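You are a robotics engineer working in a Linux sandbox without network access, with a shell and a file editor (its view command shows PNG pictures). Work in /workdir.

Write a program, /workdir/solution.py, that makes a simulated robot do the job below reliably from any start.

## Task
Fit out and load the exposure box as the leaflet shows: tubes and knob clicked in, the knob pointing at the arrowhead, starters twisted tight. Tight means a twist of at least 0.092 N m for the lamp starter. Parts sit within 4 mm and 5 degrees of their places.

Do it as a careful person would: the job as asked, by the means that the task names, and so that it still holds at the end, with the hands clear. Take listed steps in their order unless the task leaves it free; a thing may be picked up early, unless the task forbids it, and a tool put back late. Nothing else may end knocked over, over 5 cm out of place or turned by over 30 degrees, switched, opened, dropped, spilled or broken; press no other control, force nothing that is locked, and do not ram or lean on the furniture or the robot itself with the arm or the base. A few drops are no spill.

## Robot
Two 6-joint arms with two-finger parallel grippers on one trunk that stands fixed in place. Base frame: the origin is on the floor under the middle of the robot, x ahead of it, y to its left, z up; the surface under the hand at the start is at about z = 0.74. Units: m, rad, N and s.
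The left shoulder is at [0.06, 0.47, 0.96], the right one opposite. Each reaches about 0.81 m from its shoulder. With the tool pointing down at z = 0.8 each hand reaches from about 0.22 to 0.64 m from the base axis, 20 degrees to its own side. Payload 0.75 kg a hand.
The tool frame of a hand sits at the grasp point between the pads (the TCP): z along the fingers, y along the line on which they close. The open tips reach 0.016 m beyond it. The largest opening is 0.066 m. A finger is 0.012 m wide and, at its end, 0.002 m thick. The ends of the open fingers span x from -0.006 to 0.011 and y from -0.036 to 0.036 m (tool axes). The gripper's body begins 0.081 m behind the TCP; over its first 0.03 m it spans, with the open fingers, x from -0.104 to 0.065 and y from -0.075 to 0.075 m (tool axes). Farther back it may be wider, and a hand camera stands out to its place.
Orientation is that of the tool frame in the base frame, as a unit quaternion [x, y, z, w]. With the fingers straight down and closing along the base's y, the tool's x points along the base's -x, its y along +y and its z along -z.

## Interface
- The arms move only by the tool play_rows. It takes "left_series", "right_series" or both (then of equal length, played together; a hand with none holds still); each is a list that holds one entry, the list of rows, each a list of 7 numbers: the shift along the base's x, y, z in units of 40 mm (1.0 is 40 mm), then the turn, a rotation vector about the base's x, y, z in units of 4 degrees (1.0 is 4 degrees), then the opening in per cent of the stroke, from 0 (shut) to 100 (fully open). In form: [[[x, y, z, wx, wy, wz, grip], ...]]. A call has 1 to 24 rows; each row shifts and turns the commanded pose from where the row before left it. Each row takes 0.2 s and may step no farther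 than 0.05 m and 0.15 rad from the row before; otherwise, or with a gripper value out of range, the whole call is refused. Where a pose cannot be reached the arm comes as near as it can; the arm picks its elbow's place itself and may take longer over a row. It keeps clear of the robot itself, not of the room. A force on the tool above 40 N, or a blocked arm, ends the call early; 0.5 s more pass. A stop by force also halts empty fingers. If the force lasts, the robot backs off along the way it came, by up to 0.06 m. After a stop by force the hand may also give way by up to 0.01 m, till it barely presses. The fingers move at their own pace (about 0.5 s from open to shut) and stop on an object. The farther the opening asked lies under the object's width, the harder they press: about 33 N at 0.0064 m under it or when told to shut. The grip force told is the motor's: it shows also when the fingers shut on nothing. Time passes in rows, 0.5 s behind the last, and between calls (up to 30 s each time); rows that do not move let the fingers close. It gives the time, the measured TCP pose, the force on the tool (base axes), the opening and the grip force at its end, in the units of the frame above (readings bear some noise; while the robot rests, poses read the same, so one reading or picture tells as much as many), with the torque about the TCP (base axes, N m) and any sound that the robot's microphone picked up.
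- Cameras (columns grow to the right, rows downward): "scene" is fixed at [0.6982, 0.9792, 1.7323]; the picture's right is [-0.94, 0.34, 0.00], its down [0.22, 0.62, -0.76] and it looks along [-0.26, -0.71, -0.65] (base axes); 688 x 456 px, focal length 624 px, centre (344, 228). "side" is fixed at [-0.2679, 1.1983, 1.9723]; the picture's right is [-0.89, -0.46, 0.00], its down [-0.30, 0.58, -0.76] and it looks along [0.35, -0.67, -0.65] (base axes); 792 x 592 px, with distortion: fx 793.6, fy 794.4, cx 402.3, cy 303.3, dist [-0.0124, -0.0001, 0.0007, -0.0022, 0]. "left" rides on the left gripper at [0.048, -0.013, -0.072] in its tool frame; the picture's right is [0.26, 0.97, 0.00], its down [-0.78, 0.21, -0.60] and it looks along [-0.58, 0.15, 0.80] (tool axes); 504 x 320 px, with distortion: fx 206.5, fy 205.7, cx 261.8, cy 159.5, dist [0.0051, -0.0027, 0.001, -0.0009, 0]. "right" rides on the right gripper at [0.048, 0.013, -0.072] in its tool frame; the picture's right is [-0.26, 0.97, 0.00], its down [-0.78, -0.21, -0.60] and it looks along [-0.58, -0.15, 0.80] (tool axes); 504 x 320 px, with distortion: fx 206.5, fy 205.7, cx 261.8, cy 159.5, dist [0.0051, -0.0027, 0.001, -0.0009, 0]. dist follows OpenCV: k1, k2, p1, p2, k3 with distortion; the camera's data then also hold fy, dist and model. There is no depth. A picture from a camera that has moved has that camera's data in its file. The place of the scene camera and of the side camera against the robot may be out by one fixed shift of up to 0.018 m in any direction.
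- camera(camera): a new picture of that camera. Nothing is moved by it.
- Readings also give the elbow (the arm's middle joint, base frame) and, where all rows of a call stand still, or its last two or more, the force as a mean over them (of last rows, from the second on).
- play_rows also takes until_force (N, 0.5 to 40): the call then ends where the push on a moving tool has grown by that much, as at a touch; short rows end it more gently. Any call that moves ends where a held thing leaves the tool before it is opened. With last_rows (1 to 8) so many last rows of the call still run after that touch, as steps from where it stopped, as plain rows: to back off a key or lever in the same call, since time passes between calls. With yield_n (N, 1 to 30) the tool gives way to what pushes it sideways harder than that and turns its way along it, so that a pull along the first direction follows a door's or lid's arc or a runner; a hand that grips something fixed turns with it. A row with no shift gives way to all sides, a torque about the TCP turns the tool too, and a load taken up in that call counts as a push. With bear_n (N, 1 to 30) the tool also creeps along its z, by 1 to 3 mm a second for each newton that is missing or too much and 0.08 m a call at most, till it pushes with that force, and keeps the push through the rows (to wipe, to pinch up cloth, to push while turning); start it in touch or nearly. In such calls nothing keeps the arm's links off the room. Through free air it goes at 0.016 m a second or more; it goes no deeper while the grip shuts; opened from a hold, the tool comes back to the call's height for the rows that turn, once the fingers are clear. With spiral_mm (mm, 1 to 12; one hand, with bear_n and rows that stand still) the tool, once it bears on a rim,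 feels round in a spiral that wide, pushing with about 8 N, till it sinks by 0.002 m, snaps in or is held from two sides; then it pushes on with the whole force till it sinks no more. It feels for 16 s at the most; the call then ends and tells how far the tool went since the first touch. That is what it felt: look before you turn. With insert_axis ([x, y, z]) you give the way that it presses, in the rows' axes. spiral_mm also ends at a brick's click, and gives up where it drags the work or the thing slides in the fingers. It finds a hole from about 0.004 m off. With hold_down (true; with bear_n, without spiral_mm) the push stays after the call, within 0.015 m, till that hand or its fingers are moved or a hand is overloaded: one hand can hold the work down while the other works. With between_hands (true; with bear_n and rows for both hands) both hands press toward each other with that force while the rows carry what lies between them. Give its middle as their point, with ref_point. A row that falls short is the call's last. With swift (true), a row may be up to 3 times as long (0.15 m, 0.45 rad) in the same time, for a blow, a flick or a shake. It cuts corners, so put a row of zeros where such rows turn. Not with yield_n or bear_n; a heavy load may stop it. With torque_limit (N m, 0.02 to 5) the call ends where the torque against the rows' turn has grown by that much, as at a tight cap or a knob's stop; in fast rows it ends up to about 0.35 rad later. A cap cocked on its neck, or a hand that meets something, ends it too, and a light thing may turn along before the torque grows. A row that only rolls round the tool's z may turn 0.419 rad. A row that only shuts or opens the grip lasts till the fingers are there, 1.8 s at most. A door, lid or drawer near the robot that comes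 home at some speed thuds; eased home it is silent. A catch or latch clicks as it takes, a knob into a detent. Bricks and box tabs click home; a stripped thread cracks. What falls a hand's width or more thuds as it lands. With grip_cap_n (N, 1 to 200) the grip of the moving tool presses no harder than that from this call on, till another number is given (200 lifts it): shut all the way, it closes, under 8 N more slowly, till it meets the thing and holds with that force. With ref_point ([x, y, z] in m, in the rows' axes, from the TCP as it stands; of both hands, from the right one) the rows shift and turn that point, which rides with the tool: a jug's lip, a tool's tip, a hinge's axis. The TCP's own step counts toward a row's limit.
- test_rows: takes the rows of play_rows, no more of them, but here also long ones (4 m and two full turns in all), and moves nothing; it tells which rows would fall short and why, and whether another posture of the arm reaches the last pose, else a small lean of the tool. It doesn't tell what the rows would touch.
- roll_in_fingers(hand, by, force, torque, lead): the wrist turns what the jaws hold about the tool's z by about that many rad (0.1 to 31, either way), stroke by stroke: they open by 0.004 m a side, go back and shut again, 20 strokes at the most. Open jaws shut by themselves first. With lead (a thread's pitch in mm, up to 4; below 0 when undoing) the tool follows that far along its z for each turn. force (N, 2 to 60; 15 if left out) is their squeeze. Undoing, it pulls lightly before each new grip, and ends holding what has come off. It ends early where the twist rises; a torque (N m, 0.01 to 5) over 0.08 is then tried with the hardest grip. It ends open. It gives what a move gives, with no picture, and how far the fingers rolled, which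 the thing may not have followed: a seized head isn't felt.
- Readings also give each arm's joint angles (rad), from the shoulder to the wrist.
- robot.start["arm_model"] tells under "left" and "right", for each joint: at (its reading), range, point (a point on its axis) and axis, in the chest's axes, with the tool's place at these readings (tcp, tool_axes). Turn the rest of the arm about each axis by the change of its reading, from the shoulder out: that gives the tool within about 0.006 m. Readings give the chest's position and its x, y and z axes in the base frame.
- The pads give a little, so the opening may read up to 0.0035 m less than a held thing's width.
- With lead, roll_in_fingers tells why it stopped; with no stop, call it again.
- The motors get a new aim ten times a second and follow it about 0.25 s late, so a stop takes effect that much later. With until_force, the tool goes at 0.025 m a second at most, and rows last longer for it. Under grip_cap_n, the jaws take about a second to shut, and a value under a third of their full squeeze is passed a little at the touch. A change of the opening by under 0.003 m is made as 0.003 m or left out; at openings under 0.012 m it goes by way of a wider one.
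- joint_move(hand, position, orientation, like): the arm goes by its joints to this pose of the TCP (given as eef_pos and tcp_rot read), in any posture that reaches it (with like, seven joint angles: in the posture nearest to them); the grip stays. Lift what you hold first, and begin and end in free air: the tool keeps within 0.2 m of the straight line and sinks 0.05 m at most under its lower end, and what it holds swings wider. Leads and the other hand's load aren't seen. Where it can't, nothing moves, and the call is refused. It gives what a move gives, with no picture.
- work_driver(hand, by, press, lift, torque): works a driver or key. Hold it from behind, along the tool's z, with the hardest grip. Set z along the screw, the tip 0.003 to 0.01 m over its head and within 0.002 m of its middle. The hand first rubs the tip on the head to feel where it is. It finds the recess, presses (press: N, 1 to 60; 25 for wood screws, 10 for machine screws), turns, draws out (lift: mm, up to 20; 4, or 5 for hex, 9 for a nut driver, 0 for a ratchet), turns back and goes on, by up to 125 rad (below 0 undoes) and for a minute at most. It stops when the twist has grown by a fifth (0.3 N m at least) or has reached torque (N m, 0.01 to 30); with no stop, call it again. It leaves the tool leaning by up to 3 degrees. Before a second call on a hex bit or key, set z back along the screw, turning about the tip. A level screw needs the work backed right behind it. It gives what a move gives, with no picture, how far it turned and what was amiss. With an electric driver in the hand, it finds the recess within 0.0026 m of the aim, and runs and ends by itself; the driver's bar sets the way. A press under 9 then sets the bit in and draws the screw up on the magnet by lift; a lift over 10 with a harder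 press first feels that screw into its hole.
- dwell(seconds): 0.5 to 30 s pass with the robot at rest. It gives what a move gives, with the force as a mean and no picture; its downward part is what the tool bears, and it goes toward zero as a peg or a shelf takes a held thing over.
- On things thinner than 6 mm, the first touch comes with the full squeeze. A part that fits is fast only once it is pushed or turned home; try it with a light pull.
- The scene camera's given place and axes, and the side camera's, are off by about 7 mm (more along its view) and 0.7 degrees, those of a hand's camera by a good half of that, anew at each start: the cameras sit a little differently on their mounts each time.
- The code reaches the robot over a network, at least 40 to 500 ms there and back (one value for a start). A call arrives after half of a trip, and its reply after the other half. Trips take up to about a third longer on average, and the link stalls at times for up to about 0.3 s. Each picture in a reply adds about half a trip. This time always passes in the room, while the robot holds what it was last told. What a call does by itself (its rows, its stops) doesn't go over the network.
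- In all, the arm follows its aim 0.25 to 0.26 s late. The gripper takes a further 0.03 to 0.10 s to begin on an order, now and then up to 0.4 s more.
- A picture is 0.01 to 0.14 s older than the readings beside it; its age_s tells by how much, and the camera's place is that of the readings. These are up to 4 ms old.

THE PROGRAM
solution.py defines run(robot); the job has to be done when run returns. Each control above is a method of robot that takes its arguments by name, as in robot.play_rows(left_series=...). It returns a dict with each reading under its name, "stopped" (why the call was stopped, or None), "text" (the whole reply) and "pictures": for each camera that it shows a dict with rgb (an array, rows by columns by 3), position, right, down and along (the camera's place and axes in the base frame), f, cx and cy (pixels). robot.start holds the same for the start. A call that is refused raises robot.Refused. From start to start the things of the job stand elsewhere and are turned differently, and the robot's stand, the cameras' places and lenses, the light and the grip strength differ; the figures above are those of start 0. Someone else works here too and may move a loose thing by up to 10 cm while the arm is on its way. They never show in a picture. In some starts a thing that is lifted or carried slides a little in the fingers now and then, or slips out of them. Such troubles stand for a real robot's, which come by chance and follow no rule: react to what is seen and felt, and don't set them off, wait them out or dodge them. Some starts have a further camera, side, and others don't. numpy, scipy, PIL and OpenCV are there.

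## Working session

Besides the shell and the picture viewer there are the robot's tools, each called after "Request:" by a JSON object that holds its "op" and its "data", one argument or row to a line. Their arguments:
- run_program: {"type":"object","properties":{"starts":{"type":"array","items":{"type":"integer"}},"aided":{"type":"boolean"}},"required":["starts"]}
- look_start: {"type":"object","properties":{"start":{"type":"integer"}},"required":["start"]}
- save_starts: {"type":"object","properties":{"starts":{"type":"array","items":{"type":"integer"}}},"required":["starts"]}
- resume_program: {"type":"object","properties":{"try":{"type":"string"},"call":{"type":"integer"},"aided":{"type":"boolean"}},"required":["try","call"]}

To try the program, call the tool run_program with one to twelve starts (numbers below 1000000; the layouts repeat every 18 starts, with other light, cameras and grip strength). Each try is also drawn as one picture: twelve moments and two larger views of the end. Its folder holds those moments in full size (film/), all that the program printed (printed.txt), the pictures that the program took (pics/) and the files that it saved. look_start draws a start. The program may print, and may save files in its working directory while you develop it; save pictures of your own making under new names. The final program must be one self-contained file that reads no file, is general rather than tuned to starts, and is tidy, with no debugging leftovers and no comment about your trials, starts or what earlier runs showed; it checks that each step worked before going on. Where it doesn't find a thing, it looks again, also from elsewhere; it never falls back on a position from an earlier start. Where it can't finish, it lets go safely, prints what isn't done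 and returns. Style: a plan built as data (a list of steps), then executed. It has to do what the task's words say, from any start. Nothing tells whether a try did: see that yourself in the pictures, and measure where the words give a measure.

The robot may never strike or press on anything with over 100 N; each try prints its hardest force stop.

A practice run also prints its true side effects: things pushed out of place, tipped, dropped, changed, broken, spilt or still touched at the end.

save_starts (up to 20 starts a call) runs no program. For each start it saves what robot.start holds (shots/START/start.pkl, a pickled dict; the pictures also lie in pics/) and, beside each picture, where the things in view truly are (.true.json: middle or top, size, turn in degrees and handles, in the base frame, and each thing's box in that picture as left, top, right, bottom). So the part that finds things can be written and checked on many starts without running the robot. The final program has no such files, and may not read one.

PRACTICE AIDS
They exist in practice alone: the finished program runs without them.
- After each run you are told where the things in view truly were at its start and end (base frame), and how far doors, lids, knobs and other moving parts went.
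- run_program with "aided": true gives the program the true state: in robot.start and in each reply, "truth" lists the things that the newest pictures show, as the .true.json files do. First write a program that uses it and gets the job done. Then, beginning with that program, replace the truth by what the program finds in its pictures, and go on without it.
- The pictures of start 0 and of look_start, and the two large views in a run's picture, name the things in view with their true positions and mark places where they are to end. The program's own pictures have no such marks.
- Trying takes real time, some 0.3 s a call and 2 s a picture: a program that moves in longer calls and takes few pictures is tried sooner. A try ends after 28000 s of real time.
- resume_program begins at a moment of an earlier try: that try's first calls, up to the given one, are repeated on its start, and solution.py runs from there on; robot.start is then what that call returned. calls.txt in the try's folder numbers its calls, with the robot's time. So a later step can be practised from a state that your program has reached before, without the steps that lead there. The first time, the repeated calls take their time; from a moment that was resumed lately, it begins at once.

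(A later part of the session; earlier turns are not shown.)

```bash
cd /workdir; cat src/50_room.py src/60_motion.py
```

```text
# ---------------------------------------------------------------------------------------------------------------
# What is known of the room
# ---------------------------------------------------------------------------------------------------------------


@dataclass
class Looks:
    """How a kind of thing is found: by a patch of one colour, and by the ways in which it can rest."""
    count: int
    colour: str
    patch: tuple
    areas: tuple
    reach: float
    enough: float
    rests: np.ndarray


def headings(rest, count, span=2 * np.pi):
    return turn(Z, np.arange(count) * span / count) @ rest


def tipped_weights(degrees, count, span=2 * np.pi):
    return headings(shift(z=22) @ turn(Y, degrees * DEG) @ shift(z=-10), count, span)


LOOKS = {
    'box': Looks(1, 'teal', (0, 0, 45), (8000, 90000), 70, 0.3, headings(shift(), 24)),
    'tube': Looks(3, 'lilac', (0, 0, 0), (500, 3200), 15, 0.42, headings(shift(z=9) @ LYING, 24, np.pi)),
    'starter': Looks(3, 'green', (0, 0, 9), (25, 500), 8, 0.38,
                     np.vstack([headings(shift(z=10.5) @ LYING, 16), [shift(z=18), shift(z=18) @ DOWN]])),
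    'knob': Looks(1, 'black', (0, 0, 12), (350, 1600), 6, 0.46, headings(shift(), 18)),
    'glass': Looks(1, 'dark', SUN, (150, 800), 4, 0.3, headings(shift(), 120)),
    'screen': Looks(1, 'pink', (0, 0, 3), (2500, 16000), 30, 0.3, headings(shift(), 18, np.pi)),
    'pad': Looks(1, 'brown', (0, 0, 45), (250, 2600), 15, 0.18, headings(shift(), 18, np.pi)),
    'weight': Looks(2, 'red', (0, 0, 15), (700, 3200), 9, 0.42, headings(shift(), 1)),
}
# A thing that fell may rest on any of these levels, and a weight may lean there or stand on its rim.
LEVELS = (0, 10, 22, 34, 46, 58, 70, 82, 94, 104)
TUMBLES = {'weight': np.vstack([tipped_weights(22, 8), tipped_weights(45, 12), tipped_weights(67, 16),
                                tipped_weights(90, 12, np.pi)])}
PARTS = [kind for kind in LOOKS if kind != 'box']
GRID = np.stack(np.meshgrid(np.arange(150, 800, 5.0), np.arange(-700, 700, 5.0), 0.0, indexing='ij'), -1)[:, :, 0]


def correlation(a, b, weights):
    a, b = (x - (x * weights).sum(-1, keepdims=True) / (weights.sum(-1, keepdims=True) + 1e-6) for x in (a, b))
    return (a * b * weights).sum(-1) / np.sqrt((a * a * weights).sum(-1) * (b * b * weights).sum(-1) + 1)


def print_match(view, poses):
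    """For each pose of the glass, how well the picture has both the sun's disc and the print's strokes, up to 1."""
    pixels = view.project(transform(poses, PRINT_POINTS))
    scale = view.focal[X] / max(place(inverse(view.pose) @ poses[0])[Z], 60)
    light, free = np.log(view.smooth.mean(2) + 0.05), sample(view.free, pixels)
    strokes = cv2.morphologyEx(light, cv2.MORPH_BLACKHAT, np.ones((int(6 * scale + 3) | 1,) * 2))
    strokes = cv2.GaussianBlur(np.minimum(strokes, 0.4), (0, 0), scale)
    in_sun = norm(PRINT_POINTS - SUN) < 1.35 * SUN_RADIUS
    disc = np.maximum(correlation(PRINT_INK, -sample(light, pixels), free * in_sun), 0)
    return disc * correlation(PRINT_INK, sample(strokes, pixels), free * ~in_sun) * np.minimum(2 * free.mean(1), 1)


def by_the_print(view, pose, axes):
    """The glass's pose, slid along two of its axes till its print matches; None if that doesn't show."""
    slides = np.zeros((15 ** 2, 3))
    for reach in 14, 1.75:
        slides[:, axes] = list(product(np.linspace(-reach, reach, 15), repeat=2))
        poses = pose @ shift(*slides.T)
        matches = print_match(view, poses)
        pose = poses[matches.argmax()]
    return pose if matches.max() > 0.3 else None


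def line_angle(view, pose):
    """By how much the knob's line, which is lighter than both its flanks, is turned from the x axis of this pose."""
    along, across = np.linspace(2.5, 12, 20), np.arange(-50, 51) / 10
    strip = np.stack(np.meshgrid(along, across, 16.8, indexing='ij'), -1).reshape(-1, 3)
    light, angle = np.log(view.smooth.mean(2) + 0.05), 0.0
    for angles in circle(60), np.zeros(1), np.zeros(1):
        profiles = sample(light, view.project(transform(pose @ turn(Z, angle + angles), strip)))
        profiles = profiles.reshape(len(angles), len(along), -1)
        slopes = profiles[..., 12:] - profiles[..., :-12]
        rising, falling = slopes[..., :-32], -slopes[..., 32:]
        best = np.minimum(rising, falling).mean(1).max(1).argmax()
        middles = across[22:-22][(rising + falling)[best].argmax(1)]
        good = np.abs(middles - np.polyval(np.polyfit(along, middles, 1), along)).argsort()[:17]
        angle += angles[best] + np.arctan(np.polyfit(along[good], middles[good], 1)[0])
    return angle


def lamp_offset(view, pose):
    """By how much the tube's lilac part is slid along the z axis of this pose."""
    eye = place(inverse(pose) @ view.pose)
    along, slides = np.arange(-300, 300) / 4, np.arange(-52, 53) / 4
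    skin = turn(Z, np.arctan2(eye[Y], eye[X]) + np.linspace(-0.8, 0.8, 7))[:, None] @ shift(7.9, 0, along)
    pixels = view.project(transform(pose, place(skin)))
    votes = ((2 * sample(view.colour('lilac'), pixels) - 1) * sample(view.free, pixels)).mean(0)
    return slides[((np.abs(along - slides[:, None]) < 58) @ votes - 0.1 * np.abs(slides)).argmax()]


def scored_fit(view, kind, pose, spread, frame=None, others=(), reaches=(6, 4, 3, 2.5)):
    """Fits a thing that is at about this pose; gives the pose, a score up to 1 and the share in sight."""
    pose, met = fit(view, SHAPES[kind], pose, spread, frame, others, reaches)
    if kind == 'glass' and (found := by_the_print(view, pose, [X, Y])) is not None:
        pose, met = fit(view, SHAPES[kind], found, spread, frame, others, reaches[-2:])
    if kind == 'knob':
        pose = pose @ turn(Z, line_angle(view, pose))
    if kind == 'tube':
        pose = pose @ shift(z=lamp_offset(view, pose))
    scores, seen = agreement(view, SHAPES[kind], pose, others=others)
    score = scores[0] / max(seen, 0.3)
    if kind == 'glass':
        score = max(score, print_match(view, pose[None])[0])
    return pose, 0.6 * score + 0.4 * met.mean(), seen


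def ground(things, spots):
    """The height of the table, or of the highest of the things, at each spot."""
    return np.max([thing.heights(spots) for thing in things], 0, initial=0)


def around(point, radius):
    return point + place(shift(*np.meshgrid(*2 * [np.linspace(-radius, radius, 55)]))).reshape(-1, 3)


def dropped(thing, others):
    """The pose in which a level thing comes to rest on the others: that with its middle as low as can be."""
    spots, middle = around(thing.middle, thing.shape.radius), shift(*thing.middle)
    spots = spots[thing.heights(spots, -1) < 1000]
    rise, x_slope, y_slope = linprog([1, 0, 0], -np.c_[np.ones(len(spots)), (spots - thing.middle)[:, :2]],
                                     thing.heights(spots, -1) - ground(others, spots),
                                     bounds=[(None, None), (-0.6, 0.6), (-0.6, 0.6)]).x
    return middle @ from_vector([0, 0, rise, y_slope, -x_slope, 0]) @ inverse(middle) @ thing.pose


def refine(view, kind, pose, others):
    """The scored fit of a thing at rest. What is near the table lies flat on it or, if a tube, on its low rest."""
    axis = pose[:3, Z]
    flat = UP * np.sign(axis[Z]) if abs(axis[Z]) > 0.7 else unit(axis * (1, 1, 0))
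    level = displaced(pose, np.r_[0, 0, 0, np.cross(axis, flat)])
    bottom = transform(level, SHAPES[kind].points)[:, Z].min()
    if kind in TUMBLES and (bottom > FLOOR_Z - 1.5 or angle_between(axis, flat) > 0.2):
        return scored_fit(view, kind, pose, (8, 8, 5, 0.12, 0.12, 0.15), others=others)
    if bottom > FLOOR_Z - 1.5:
        return scored_fit(view, kind, pose, (8, 8, 2.5, 0.04, 0.04, 0.15), others=others)
    close = norm(place(pose) - place(view.pose)) < 220
    spread = (8, 8, 3.0 if kind == 'tube' else 1.5 if close else 0.2, 0.007, 0.007, 0.15)
    return scored_fit(view, kind, shift(z=2.3 * (kind == 'tube') - bottom) @ level, spread, others=others)


def best_matches(view, kind, poses, others):
    """The few poses that agree best with the picture, after small shifts and turns."""
    shape, reach = SHAPES[kind], LOOKS[kind].reach
    matches = [best_match(view, shape, [pose], reach, 9, others) for pose in poses]
    for score, pose in sorted(matches, key=lambda match: -match[0])[:4]:
        if score > 0.05:
            for angle, share in (5 * DEG, 1 / 4), (1.5 * DEG, 1 / 12):
                turned = [displaced(pose, [0, 0, 0, 0, 0, angle * k]) for k in (0, -1, 1)]
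                pose = best_match(view, shape, turned, share * reach, 7, others)[1]
            yield pose


def search(view, kind, seed, others=(), level=0.0, fallen=False):
    """Like refine, for a thing of which only the place of its patch is known."""
    looks, pixel = LOOKS[kind], view.project([seed])

    def on_the_ray(rests):
        patches = transform(rests, [looks.patch])[:, 0]
        spots = np.array([view.on_level(pixel, level + height)[0] for height in patches[:, Z]])
        return shift(*(spots - patches).T) @ rests

    poses = on_the_ray(looks.rests)
    if kind == 'glass':
        matches = print_match(view, poses)
        poses = poses[(matches == matches.max()) & (matches > 0.4)]
    if level:
        rested = [(pose, dropped(Thing(kind, pose), others)) for pose in poses]
        poses = [rest for pose, rest in rested if abs(transform(rest - pose, [looks.patch])[0, Z]) < 7]
    if kind != 'glass':
        poses = list(best_matches(view, kind, poses, others))
    if fallen and kind in TUMBLES:
        poses += best_matches(view, kind, on_the_ray(TUMBLES[kind]), others)
    return max((refine(view, kind, pose, others) for pose in poses), key=lambda result: result[1],
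               default=(np.eye(4), -1.0, 0.0))


def dark_discs(view, height):
    """The middles of what looks like the sun of the glass on that level."""
    spots = cv2.resize(GRID, None, fx=2.5, fy=2.5) + height * UP
    local = transform(inverse(view.pose), spots)
    light = np.log(sample(view.smooth.mean(2), view.pixels(local)) + 0.05)
    disc = cv2.circle(np.ones((15, 15), np.float32), (7, 7), int(SUN_RADIUS / 2), 0, -1)
    match = np.pad(cv2.matchTemplate(light, disc, cv2.TM_CCOEFF_NORMED), 7)
    seen = (sample(view.free, view.pixels(local)) > 0.5) & (local[..., Z] > 50) & (norm(local) < 700)
    return spots[seen & (match > 0.65) & (match == cv2.dilate(match, np.ones((9, 9))))]


def patches_of(view, kind, level=0.0, known=()):
    looks = LOOKS[kind]
    height = level + transform(looks.rests[0], [looks.patch])[0, Z]
    seeds = dark_discs(view, height) if kind == 'glass' else blobs(view, looks.colour, height, looks.areas, known)
    return [seed for seed in seeds if (GRID[0, 0] < seed)[:2].all() and (seed < GRID[-1, -1] + (150, 0, 0))[:2].all()]


def doubt_of(view, thing):
    """Grows with the distance and the slant at which the thing is seen."""
    ray = place(view.pose) - thing.middle
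    return norm(ray) / max(unit(ray)[Z], 0.1)


class Room:
    def __init__(self):
        self.things = [Thing('stand', np.eye(4), True)]
        self.bare, self.covered = np.zeros((2, *GRID.shape[:2]))
        self.lost, self.misses = {}, []

    def all(self, kind):
        return [thing for thing in self.things if thing.kind == kind]

    def loose(self, kind=None):
        return [thing for thing in self.things if not thing.fitted and kind in (None, thing.kind)]

    def missing(self):
        return [kind for kind in PARTS if len(self.all(kind)) < LOOKS[kind].count]

    def fitted(self, kind):
        return next(thing for thing in self.all(kind) if thing.fitted)

    @property
    def box(self):
        return self.fitted('box')

    def besides(self, *things):
        return [thing for thing in self.things if thing not in things]

    def clearance(self, points, radii=0.0, ignore=(), table=True):
        """The least room, up to 30 mm, around each set of spheres."""
        flat, radii = points.reshape(-1, 3), np.broadcast_to(radii, points.shape[:-1]).ravel()
        room = np.minimum(flat[:, Z] - radii, 30) if table else np.full(len(flat), 30.0)
        for thing in self.besides(*ignore):
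            corners = transform(thing.pose, thing.shape.corners)
            near = np.flatnonzero(flat[:, Z] - radii - corners[:, Z].max() < room)
            outside = np.maximum(corners.min(0) - flat[near], flat[near] - corners.max(0)).max(1) - radii[near]
            near = near[outside < room[near]]
            for part in np.array_split(near, len(near) // 20000 + 1) if len(near) else ():
                local = transform(inverse(thing.pose), flat[part])
                room[part] = np.minimum(room[part], thing.shape.distance(local) - radii[part])
        return room.reshape(points.shape[:-1]).min(-1)

    def note_table(self, view):
        local = transform(inverse(view.pose), GRID)
        for votes, colour in (self.bare, 'table'), (self.covered, 'wood'):
            chance = cv2.medianBlur(view.colour(colour) * view.free, 5)
            votes += (sample(chance, view.pixels(local)) > 0.5) & (local[..., Z] > 50) & (norm(local) < 600)

    def open_table(self):
        """The cells of the grid that lie well within what was seen of the table's top."""
        rim = cv2.morphologyEx((self.bare > 2 * self.covered + 1).astype(np.uint8), cv2.MORPH_CLOSE, np.ones((7, 7)))
        return cv2.erode(rim, np.ones((3, 3)), borderValue=0) > 0

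    def on_open_table(self, points):
        cells = np.clip(np.rint((points - GRID[0, 0])[..., :2] / 5).astype(int), 0, np.array(self.bare.shape) - 1)
        return self.open_table()[cells[..., X], cells[..., Y]]

    def over_the_box(self, point):
        return ground([self.box], point[None])[0] > 0

    def taken(self, point, margin):
        """Whether the point lies in a fitted thing, or within the outer measures of a loose one."""
        for thing in self.things:
            local = transform(inverse(thing.pose), [point])
            outside = np.abs(local - thing.shape.middle) - np.ptp(thing.shape.corners, axis=0) / 2
            if (thing.shape.distance(local)[0] if thing.fitted else outside.max()) < margin:
                return True
        return False

    def recheck(self, view, thing, wanted):
        """Corrects the pose of a loose thing that shows well, or forgets it if it has gone."""
        others, doubt = self.besides(thing), doubt_of(view, thing)
        if doubt > min(max(thing.doubt, 280), 700):
            return
        if agreement(view, thing.shape, thing.pose, others=others)[1] < (0.1 if wanted else 0.8):
            return
        results = [refine(view, thing.kind, pose, others)
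                   for pose in (thing.pose, best_match(view, thing.shape, [thing.pose], 12, 13, others)[1])]
        if thing.fallen and thing.kind in TUMBLES:
            results += [search(view, thing.kind, seed, others, level, True) for level in LEVELS
                        for seed in patches_of(view, thing.kind, level) if norm(seed - thing.middle) < 45]
        pose, score, _ = max(results, key=lambda result: result[1] + 0.04 * (result is results[0]))
        if score > LOOKS[thing.kind].enough:
            thing.pose, thing.doubt = pose, doubt
        else:
            self.things.remove(thing)

    def discover(self, view, kind, level, fallen):
        """Gives each unknown thing of a kind that seems to rest at about this level, with its score."""
        others = [thing for thing in self.things if thing.fitted or level]
        for seed in patches_of(view, kind, level, self.all(kind) if fallen else ()):
            local = transform(inverse(view.pose), [seed])
            if (view.hidden(local, others) | view.hidden(2 * local, self.all(kind)))[0] or self.taken(seed, 2):
                continue
            if level and ground(others, around(seed, SHAPES[kind].radius)).max() < level - 7:
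                continue
            pose, score, seen = search(view, kind, seed, others, level, fallen)
            thing = Thing(kind, pose, fallen=fallen)
            thing.doubt = doubt_of(view, thing) / seen ** 2 if seen > 0.6 else np.inf
            if score > LOOKS[kind].enough and thing.doubt < 900 and not self.taken(thing.middle, 3 if level else 7):
                yield score, thing

    def update(self, view, kinds=PARTS, wanted=None):
        self.note_table(view)
        for thing in self.loose():
            self.recheck(view, thing, thing is wanted)
        for kind in kinds:
            fallen = kind in self.lost and kind in self.missing()
            found = [result for level in (LEVELS if fallen else [0])
                     for result in self.discover(view, kind, level, fallen)]
            for _, thing in sorted(found, key=lambda result: -result[0]):
                local = transform(inverse(view.pose), [thing.middle])
                if not view.hidden(2 * local, self.all(kind))[0]:
                    self.things.append(thing)
# ---------------------------------------------------------------------------------------------------------------
# Moving through free air and looking
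# ---------------------------------------------------------------------------------------------------------------

PARKED = np.array([0.0, -0.35, 1.95, 0.0, 1.5, 0.0])
SIGHT_LINE = unit(np.array([0.0, -0.36, 1.0]))


def has_hold(arm):
    return abs(arm.gap - arm.grasp.width + 1.5) < 4


def moving_spheres(arm):
    """The hand and what it holds, in the tool frame."""
    centres, radii = hand_spheres(arm.gap)
    if arm.held:
        points = transform(arm.held.pose, arm.held.shape.points[::max(1, len(arm.held.shape.points) // 120)])
        centres, radii = np.vstack([centres, points]), np.r_[radii, np.zeros(len(points))]
    return centres, radii


def raised(arm, joints, height):
    """The joints with the shoulder lifted until the tool is about that high."""
    tool = place(arm.pose(joints))
    angle = max(0.0, height - tool[Z]) / norm(tool[:2] - place(arm.base)[:2])
    return np.clip(joints + angle * np.array([0, -1, 0, 0, np.cos(joints[3]), 0]), JOINT_LOW - 0.1, JOINT_HIGH + 0.05)


def rows_through(corners, pace):
    """Joints for each row of a move through the corners that starts and ends gently."""
    fine = np.vstack([np.linspace(a, b, 30) for a, b in zip(corners, corners[1:])])
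    poses = forward(fine)
    steps = difference(poses[1:], poses[:-1])
    efforts = norm(steps[:, :3]) / pace, norm(steps[:, 3:]) / 0.125, np.abs(np.diff(fine[:, 2])) / 0.125
    effort = np.r_[0, np.cumsum(np.max(efforts, 0) + 1e-9)]
    speeds = np.ones(int(effort[-1]) + 3)
    speeds[[1, -2]], speeds[[0, -1]] = 0.7, 0.35
    marks = np.cumsum(speeds) / speeds.sum() * effort[-1]
    return np.stack([np.interp(marks, effort, column) for column in fine.T], -1)


def straightened(arm, start, end):
    """Joints between two postures that keep the tool as near the straight line as the arm can."""
    joints = np.linspace(start, end, 7)
    tools = arm.pose(joints)
    bulges = np.linspace(*place(tools[[0, -1]]), len(joints)) - place(tools)
    for share in 1.0, 0.5:
        straight = arm.solve(shift(*share * bulges.T) @ tools)[1:-1]
        in_range = joint_margin(straight).min() > min(joint_margin(joints).min(), 0)
        if in_range and norm(straight - joints[1:-1]).max() < 1:
            return start, *straight, end
    return start, end


def clear_way(arm, room, joints):
    """The corners of the lowest way to the joints that is clear. A load is not swung out beyond the table."""
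    centres, radii = moving_spheres(arm)
    ends = room.clearance(transform(arm.pose(np.array([arm.joints, joints])), centres), radii)
    ways = []
    for height in range(0, 400, 30):
        aloft = raised(arm, arm.joints, height), raised(arm, joints, height)
        corners = [arm.joints, *(straightened(arm, *aloft) if arm.held else aloft), joints]
        poses = arm.pose(rows_through(corners, 10.0))
        gone = norm(place(poses)[:, None] - place(poses[[0, -1]]))
        needed = np.minimum((ends - 4 + gone / 6).min(1), 20)
        ways.append(((room.clearance(transform(poses, centres), radii) - needed).min(), corners))
        if ways[-1][0] >= 0:
            break
    spare, corners = max(ways, key=lambda way: way[0])
    if spare < -15:
        raise Setback('there is no clear way for the arm')
    return corners


def travel(arm, room, joints):
    """Goes to the joints. Friction alone can stop a stretched arm, so after a stop it goes on, slowly, once."""
    for pace in 28.0 if arm.held else 38.0, 12.0:
        stopped = arm.drive(rows_through(clear_way(arm, room, joints), pace))['stopped']
        if arm.held and (not has_hold(arm) or 'left the tool' in (stopped or '')):
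            raise Setback(f'the {arm.held.kind} slipped from the fingers')
        if not stopped:
            return
    raise Setback(f'the arm was stopped on its way ({stopped})')


def is_parked(arm):
    return np.abs(arm.joints - PARKED).max() < 0.1


def make_way(arms, room, worker=None):
    """Parks the arms that have nothing to do."""
    for arm in arms:
        if arm is not worker and not is_parked(arm):
            travel(arm, room, PARKED)


def handiest(arms, room, point):
    """The arm that is best placed to look at a point; the other is parked."""
    arm = min(arms, key=lambda arm: norm(point - place(arm.base)) - 250 * (not is_parked(arm)))
    make_way(arms, room, arm)
    return arm


def look(arm, room, point, distance, heading=None, steepness=1.0, floor=0.0):
    """Takes a picture of a point from above, if asked with the picture's top toward a heading."""
    slants = np.vstack([[np.eye(4)]] + [turn(Z, circle(10)) @ turn(Y, slant * DEG) @ turn(Z, -circle(10))
                                        for slant in (12, 24, 36, 48)])
    rays = combine(slants, turn(Z, circle(24)) @ DOWN)
    cameras = shift(*point) @ rays @ shift(z=-distance) @ turn(X, np.arcsin(SIGHT_LINE[Y]))
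    tools = cameras @ inverse(arm.mount)
    joints = arm.solve(tools)
    cost = steepness * (angle_between(rays[:, :3, Z], -UP) / 0.4) ** 2 + 0.3 * norm(joints - arm.joints)
    if heading is not None:
        cost += 4 * angle_between(-cameras[:, :2, Y], np.array([np.cos(heading), np.sin(heading)]))
    usable = np.flatnonzero((joint_margin(joints) > 0.05) & (place(tools)[:, Z] > floor))
    centres, radii = moving_spheres(arm)
    for index in usable[cost[usable].argsort()]:
        if room.clearance(transform(tools[index], centres), radii) >= 22:
            travel(arm, room, joints[index])
            return arm.view()
    return None
```

```bash
cd /workdir; cat src/65_survey.py src/70_planning.py
```

```text
# ---------------------------------------------------------------------------------------------------------------
# Finding the things, and the arms' own errors
# ---------------------------------------------------------------------------------------------------------------

AHEAD = shift(z=60)
ARM_SPREAD = np.r_[np.array([1, 1.5, 1.5, 3, 3, 3]) * DEG, [5, 5, 8], [0.3 * DEG] * 3]
# Looks as (x, y, distance, heading in degrees). BOX_LOOKS are in the box's frame, TABLE_LOOKS as for the left arm.
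FIRST_LOOKS = [(430, 0, 430, 0), (430, 0, 430, 180), (600, 0, 430, 180), (600, 150, 430, 180), (430, 250, 430, 90),
               (430, -250, 430, 270), (650, -150, 430, 0), (300, 0, 430, 180)]
BOX_LOOKS = [(0, -20, 280, 180), (0, -90, 190, 250), (0, 60, 200, 180), (-20, -90, 160, 130), (0, 40, 170, 90),
             (0, -60, 200, 20), (20, 40, 170, -40), (0, -90, 170, -90)]
TABLE_LOOKS = [(600, 170, 300, 180), (620, 420, 300, 180), (450, 420, 300, 180), (430, 260, 330, 270),
               (280, 420, 300, 180), (260, 260, 330, 250), (250, 60, 300, 180)]


def calibrate(arms, box):
    """Solves for the joints' zeros, the shoulders' poses and the box's place from all sightings of the box."""
    tables = [[np.array(column) for column in zip(*arm.sightings)] for arm in arms]
    spread = np.r_[np.tile(ARM_SPREAD, len(arms)), 100, 100, 0.5]

    def unpack(x):
        x = x * spread
        return ([(part[:6], displaced(arm.told_base, part[6:])) for arm, part in zip(arms, x[:-3].reshape(-1, 12))],
                displaced(box.pose, np.r_[x[-3:-1], 0, 0, 0, x[-1]]))

    def residuals(x):
        (errors, box_pose), parts = unpack(x), [x]
        for arm, (zero, base), (joints, cameras, weights) in (row for row in zip(arms, errors, tables) if row[2]):
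            misses = to_vector(inverse(base @ forward(joints + zero) @ AHEAD) @ box_pose @ cameras
                               @ inverse(arm.mount) @ AHEAD)
            misses = (weights @ misses[..., None])[..., 0]
            parts.append((misses / (1 + (misses ** 2).sum(1, keepdims=True) / 25) ** 0.25).ravel())
        return np.concatenate(parts)

    errors, box.pose = unpack(least_squares(residuals, np.zeros(len(spread))).x)
    for arm, (zero, base) in zip(arms, errors):
        arm.zero, arm.base = zero, base


def sight_box(arms, arm, room, view):
    """Fits the box to a picture, if enough of it shows, and learns from that."""
    shape, pose = room.box.shape, room.box.pose
    view.pose = arm.pose(view.joints) @ arm.mount
    if agreement(view, shape, pose)[1] < (0.25 if arm.sightings else 0.5):
        return
    if len(arm.sightings) < 3:
        poses = [displaced(pose, [0, 0, 0, 0, 0, angle * DEG]) for angle in np.linspace(-15, 15, 11)]
        pose = best_match(view, shape, poses, 25 if arm.sightings else 60, 21)[1]
    pose, met = fit(view, shape, pose, (10, 10, 15, 0.08, 0.08, 0.08), reaches=(14, 10, 6, 4, 3, 2.5))
    if met.mean() > 0.26:
        points, _, normals, _, _ = visible_edges(view, shape, pose, ())
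        slopes = edge_slopes(view, transform(pose, points), normals, view.pose @ inverse(arm.mount) @ AHEAD)
        doubt = inverse(slopes.T @ slopes / 12 + 1e-4 * np.eye(6)) + np.diag(np.repeat([0.4, 0.15 * DEG], 3) ** 2)
        arm.sightings.append((view.joints, inverse(pose) @ view.pose, np.linalg.cholesky(inverse(doubt)).T))
        calibrate(arms, room.box)


def find_box(view):
    for seed in patches_of(view, 'box'):
        pose, score, seen = search(view, 'box', seed)
        if score > LOOKS['box'].enough and seen > 0.6:
            return shift(*place(pose)[:2]) @ turn(Z, np.arctan2(pose[Y, X], pose[X, X]))
    return None


def find_leaflet(views, box):
    """The leaflet leans back behind the box; its foot and sides are sought as borders between paper and table."""
    inner = np.array([(0, y, 12) for y in range(-195, 196, 15)]
                     + [(0, y, z) for y in (-198, 198) for z in range(20, 130, 12)], float)
    outer = inner + np.where(inner[:, 2:] == 12, (10, 0, -22), np.sign(inner) * (0, 24, 0))
    best, spans = (0.0, box.pose @ shift(x=280)), np.array([200, 240, 0.6])
    for count in 25, 9, 9:
        x, y, angle = (np.linspace(-span, span, count) for span in spans)
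        poses = combine(best[1] @ shift(*np.meshgrid(x, y)), turn(Z, angle[::1 + count // 20]))
        inside, outside = (transform(poses @ turn(Y, 36 * DEG), points) for points in (inner, outer))
        score = sum((sample(view.colour('paper') * view.free, view.project(inside))
                     * sample(view.colour('table') * view.free, view.project(outside))).mean(1) for view in views)
        best, spans = (score.max(), poses[score.argmax()]), spans * 3 / count
    return best[1] @ turn(Y, 36 * DEG) if best[0] > 0.6 else None


def survey(arms, room):
    """Finds the box and the leaflet from high up, then lets each arm look at the box and over its side."""
    first, views = arms[-1], []
    for arm in arms:
        arm.drive(rows_through([arm.joints, raised(arm, arm.joints, 300), raised(arm, PARKED, 300)], 38))
    for x, y, distance, heading in FIRST_LOOKS:
        if view := look(first, room, (x, y, 0), distance, heading * DEG, floor=285):
            views.append((first, view))
            if not room.all('box') and (pose := find_box(view)) is not None:
                room.things.append(Thing('box', pose, True))
            if room.all('box'):
                sight_box(arms, first, room, view)
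        if len(first.sightings) >= 2 and len(views) >= 3:
            if (pose := find_leaflet(reposed(views), room.box)) is not None:
                room.things.append(Thing('leaflet', pose, True))
                break
    if not first.sightings:
        raise Failure('the box was not found')
    for arm in arms[::-1]:
        for number, (x, y, distance, heading) in enumerate(BOX_LOOKS * 2):
            if number >= len(BOX_LOOKS) and len(arm.sightings) >= 6:
                break
            point = transform(room.box.pose, [(x, y, 30)])[0]
            distance, floor = (distance, 90) if arm.sightings else (300, 170)
            if view := look(arm, room, point, distance, -heading * DEG * arm.outward, 0.4, floor):
                views.append((arm, view))
                sight_box(arms, arm, room, view)
        for x, y, distance, heading in TABLE_LOOKS:
            if view := look(arm, room, (x, y * arm.outward, 0), distance, heading * DEG * arm.outward, floor=120):
                views.append((arm, view))
                sight_box(arms, arm, room, view)
        travel(arm, room, PARKED)
    if (pose := find_leaflet(reposed(views), room.box)) is not None:
        room.things = room.besides(*room.all('leaflet')) + [Thing('leaflet', pose, True)]
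    for view in reposed(views)[::-1]:
        room.update(view)
    look_for(arms, room, room.missing())


def look_for(arms, room, kinds, near=None, most=None):
    """Looks over the table from more places, first around a point, while things of these kinds are missing."""
    spots = np.array([(x, y, 0) for x in (290, 450, 610) for y in (-520, -370, -220, -70, 70, 220, 370, 520)], float)
    if near is None:
        near = np.mean([thing.middle for thing in room.loose()] + [place(room.box.pose)], 0)
    spots = [near * (1, 1, 0)] * 2 + sorted(spots, key=lambda spot: norm(spot - near)) * 2
    for number, spot in enumerate(spots[:most]):
        if not set(kinds) & set(room.missing()):
            break
        arm = handiest(arms, room, spot)
        if view := look(arm, room, spot, 270, np.pi + (number % 2 + number // 26) * 1.6 * arm.outward, floor=110):
            room.update(view, kinds)


def follow_box(room, view):
    """Finds how the box has been shifted, if at all, and lets the parts that are fitted in it go along."""
    box, fits = room.box, []
    parts = [thing for thing in room.things if thing.fitted and thing.kind in PARTS]
    for reach in 0, 25, 110:
        poses = [displaced(box.pose, [0, 0, 0, 0, 0, angle]) for angle in np.linspace(-reach, reach, 13) / 200]
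        pose = best_match(view, box.shape, poses, reach, 25)[1] if reach else box.pose
        others = [Thing(part.kind, pose @ inverse(box.pose) @ part.pose) for part in parts]
        fits.append(fit(view, box.shape, pose, (10, 10, 1, 0.003, 0.003, 0.08), None, others, (14, 10, 6, 4, 3, 2.5)))
    pose, met = max(fits, key=lambda result: result[1].sum())
    change = difference(pose, box.pose) * ON_THE_LEVEL
    shifted = met.mean() > 0.2 and norm(change * (1, 1, 0, 0, 0, 150)) > 5
    motion = displaced(box.pose, shifted * change) @ inverse(box.pose)
    for thing in box, *parts:
        thing.pose = motion @ thing.pose
    return motion


def take_stock(arms, room, kind, goal):
    """Looks again at the box, where a part that was lost may have fallen into its place, and where it was last."""
    if view := look(handiest(arms, room, room.box.middle), room, room.box.middle, 300, floor=110):
        fallen = Thing(kind, follow_box(room, view) @ goal)
        if kind in room.missing():
            room.things.append(fallen)
        room.update(view, [kind], fallen)
    if (spot := room.lost.get(kind)) is not None:
        if view := look(handiest(arms, room, spot), room, spot, 230, floor=110):
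            room.update(view, [kind])


def reposed(views):
    """The pictures, with their cameras' poses by what is now known of the arms."""
    for arm, view in views:
        view.pose = arm.pose(view.joints) @ arm.mount
    return [view for _, view in views]
# ---------------------------------------------------------------------------------------------------------------
# Choosing grasps, and places to set a thing down where one grasp can't take it all the way
# ---------------------------------------------------------------------------------------------------------------

PAD_MIDDLE = 3.0
TILTS, STEEP_TILTS = (0, -12, 12, -24, 24, -34, 34), (-45, 45, -56, 56)
STEEPEST = 36 * DEG
REGRASP_COST = 1.6


@dataclass(eq=False)
class Grasp:
    """The tool's pose in a thing's frame, and the gap on and around the thing. A makeshift only serves to move it."""
    pose: np.ndarray
    width: float
    opening: float
    cost: float
    makeshift: bool


def grasps(frames, depth, width, opening, cost=0.0, makeshift=False, tilts=TILTS):
    """Grasps down the frames' z that close along their y, with the origin that far beyond the TCP."""
    leans = DOWN @ turn(Y, np.array(tilts) * DEG) @ shift(-PAD_MIDDLE, 0, -depth)
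    return [Grasp(pose, width, opening, cost, makeshift) for pose in combine(frames, leans)]


def by_the_bars(x, y, z, width, ways):
    """Grasps on the bars of a frame, best on the middle of a long one."""
    def bar(places, heading, cost, makeshift):
        frames = combine(combine(ways, np.array([shift(*spot, z) for spot in places])), turn(Z, circle(2) + heading))
        return grasps(frames, 10, width, width + 15, cost, makeshift)
    return (bar([(x, 0)], np.pi / 2, 0, False) + bar([(0, y)], 0, 1.5, True)
            + bar([(x, -y / 3), (x, y / 3)], np.pi / 2, 2.5, True))


ACROSS, BAND = inverse(LYING), shift(z=10)
GRASPS = {
    'tube': (grasps(ACROSS, 11, 16, 28) + grasps(ACROSS, 12.5, 16, 23, 1.0, True)
             + grasps(shift(z=[-27, 27]) @ ACROSS, 12.5, 16, 23, 2.0, True)),
    'starter': (grasps(BAND, 11, 21, 34) + grasps(BAND, 11, 21, 34, 0, True, (*STEEP_TILTS, -135, 135))
                + grasps(shift(z=[-5, 5]) @ ACROSS, 10, 21, 32, 0.1, True) + grasps(ACROSS, 12.5, 21, 27, 1.5, True)
                + grasps(turn(X, np.pi / 2) @ HALF_TURNS, 10, 36, 46, 1.0, True, [0])
                + grasps(turn(X, np.pi) @ BAND, 11, 21, 34, 0, True)),
    'knob': (grasps(shift(z=11) @ HALF_TURNS, 11, 30, 44)
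             + grasps(shift(z=11) @ turn(Z, np.delete(circle(24), [0, 12])), 11, 30, 42, 0.15)),
    'glass': by_the_bars(73, 99, 12.5, 10, HALF_TURNS),
    'screen': by_the_bars(54.5, 80.5, 23, 18, NO_TURN),
    'pad': grasps(shift(z=38) @ HALF_TURNS, 5, 14, 32) + grasps(shift(z=38) @ turn(Z, circle(4)[1::2]), 7, 49, 62, 0.7),
    'weight': (grasps(shift(z=11), 9, 44, 60) + grasps(shift(z=14), 11, 44, 53, 1.0, True)
               + grasps(shift(z=13), 6, 44, 56, 0.4, True, (*STEEP_TILTS, -90, 90))
               + grasps(shift(z=10) @ turn(X, np.pi / 2), 14, 20, 32, 1.0, True)),
}
# The turns that leave a thing looking the same.
TWINS = {'tube': combine(turn(Z, circle(36)), turn(X, circle(2))), 'starter': turn(Z, circle(24)), 'knob': NO_TURN,
         'glass': NO_TURN, 'screen': HALF_TURNS, 'pad': HALF_TURNS,
         'weight': combine(turn(Z, circle(24)), shift(z=10) @ turn(X, circle(2)) @ shift(z=-10))}
# Of the ways in which a thing can rest, every so-manyth is tried for setting it down.
REST_STEPS = {'tube': 4, 'starter': 2, 'knob': 6, 'glass': 10, 'screen': 3, 'pad': 3, 'weight': 1}


def grasp_costs(arm, room, thing, poses, grasp, opening):
    """For each pose of the thing: how awkward the grasp is there, and the best pose of the tool."""
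    tools = poses[:, None] @ TWINS[thing.kind] @ grasp.pose
    tilt = angle_between(tools[..., :3, Z], -UP)
    costs = np.where(tilt < 58 * DEG, (tilt / 0.6) ** 2, np.inf)
    joints = arm.solve(lifted(tools[np.isfinite(costs)], 25))
    margin = joint_margin(joints)
    costs[np.isfinite(costs)] += np.where(margin > 0, np.exp(-margin / 0.12), np.inf) + 0.04 * np.abs(joints[:, 5])
    margin = arm.stand_margin(tools[np.isfinite(costs)])
    costs[np.isfinite(costs)] += np.where(margin > -5, 3 * np.exp(-margin / 6), np.inf)
    costs += np.exp(arm.overload(tools, thing.kind, place(poses)[:, None]) / 14)
    for miss in room.misses:
        costs += 1.5 * (norm((tools - miss)[..., :3, :] * (25, 25, 25, 1)).max(-1) < 10)
    if len(poses) > 1:
        np.put_along_axis(costs, costs.argsort(1)[:, 6:], np.inf, 1)
    usable = np.isfinite(costs)
    if usable.any():
        centres, radii = hand_spheres(opening)
        spheres = transform(tools[usable], centres)
        radii = radii + 8 * (radii > 0)
        low, free = (spheres[..., Z] - radii).min(1), room.clearance(spheres, radii, [thing], table=False)
        costs[usable] += np.where((free > 0) & (low > -1.5), 2 * np.exp(-np.abs(free) / 2.5) + np.maximum(0.5 - low, 0),
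                                  np.inf)
    return costs.min(1), tools[np.arange(len(poses)), costs.argmin(1)]


def resting_places(arms, room, thing, goal):
    """Poses well within the bare table: some that both arms reach, some on the way to the goal, some with room."""
    inland = 5 * cv2.distanceTransform(room.open_table().astype(np.uint8), cv2.DIST_L2, 3)[::2, ::3]
    spots, brink = GRID[::2, ::3][inland > 0], 2 * np.maximum(45 - inland[inland > 0], 0)
    spans = np.array([norm(spots[:, :2] - place(arm.base)[:2]) for arm in arms])
    detour = norm(spots - thing.middle) + 0.5 * norm(spots - place(goal)) + 3 * np.abs(spans.min(0) - 420)
    space = np.min([other.shape.distance(transform(inverse(other.pose), spots + 40 * UP))
                    for other in room.besides(thing)], 0)
    outline = thing.shape.points[::len(thing.shape.points) // 60]
    places, rests = [], LOOKS[thing.kind].rests[::REST_STEPS[thing.kind]]
    if thing.kind == 'weight' and abs(thing.pose[Z, Z]) < 0.7:
        rests = np.vstack([rests, tipped_weights(45, 6)])  # Left like this, it settles on its face.
    for ranking, rest in product((spans.max(0), detour, detour / 3 + 3 * np.maximum(130 - space, 0)), rests):
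        poses = shift(*spots[(ranking + brink).argsort()[:700]].T) @ rest
        poses = poses[room.on_open_table(transform(poses, 0.9 * outline)).all(-1)]
        poses = poses[room.clearance(transform(poses, outline), 0, [thing], table=False) > 12] if len(poses) else poses
        for _ in range(10 if thing.kind in ('starter', 'weight') and rest[Z, Z] > 0.9 else 3):
            places += list(poses[:1])
            poses = poses[norm(place(poses) - place(poses[:1])) > 35]
    return np.array(places).reshape(-1, 4, 4)


@dataclass
class Leg:
    """One arm takes the thing at a pose of its tool and leaves it at the end pose."""
    arm: Arm
    grasp: Grasp
    tool: np.ndarray
    end: np.ndarray
    last: bool


def next_leg(arms, room, thing, goal):
    """The first leg of the cheapest way to the goal."""
    holds = list(product(arms, GRASPS[thing.kind]))

    def options(poses, useful, spare=None):
        costs, tools = np.full((len(poses), len(holds)), np.inf), np.zeros((len(poses), len(holds), 4, 4))
        for index in np.flatnonzero(useful):
            arm, grasp = holds[index]
            costs[:, index], tools[:, index] = grasp_costs(arm, room, thing, poses, grasp,
                                                           grasp.width + spare if spare else grasp.opening)
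        return costs, tools

    extra = np.array([grasp.cost for _, grasp in holds])
    take, takes = options(thing.pose[None], extra >= 0)
    leave, leaves = options(goal[None], [not grasp.makeshift for _, grasp in holds], 6)
    onward = np.where(angle_between(leaves[..., :3, Z], -UP) < STEEPEST, leave + extra, np.inf)
    if (take + onward).min() > REGRASP_COST and len(places := resting_places(arms, room, thing, goal)):
        relay, relays = options(places, np.isfinite(take[0]) | (extra < 0.5))
        remaining = (relay + onward).min(1)
        remaining = np.minimum(remaining, (relay + extra + (relay + remaining[:, None]).min(0)).min(1) + REGRASP_COST)
        onward = np.vstack([onward, relay + extra + remaining[:, None] + REGRASP_COST])
        leaves = np.vstack([leaves, relays])
    total = take + onward
    if not np.isfinite(total.min()):
        return None
    where, which = np.unravel_index(total.argmin(), total.shape)
    arm, grasp = holds[which]
    return Leg(arm, grasp, takes[0, which], leaves[where, which] @ inverse(grasp.pose), where == 0)
```

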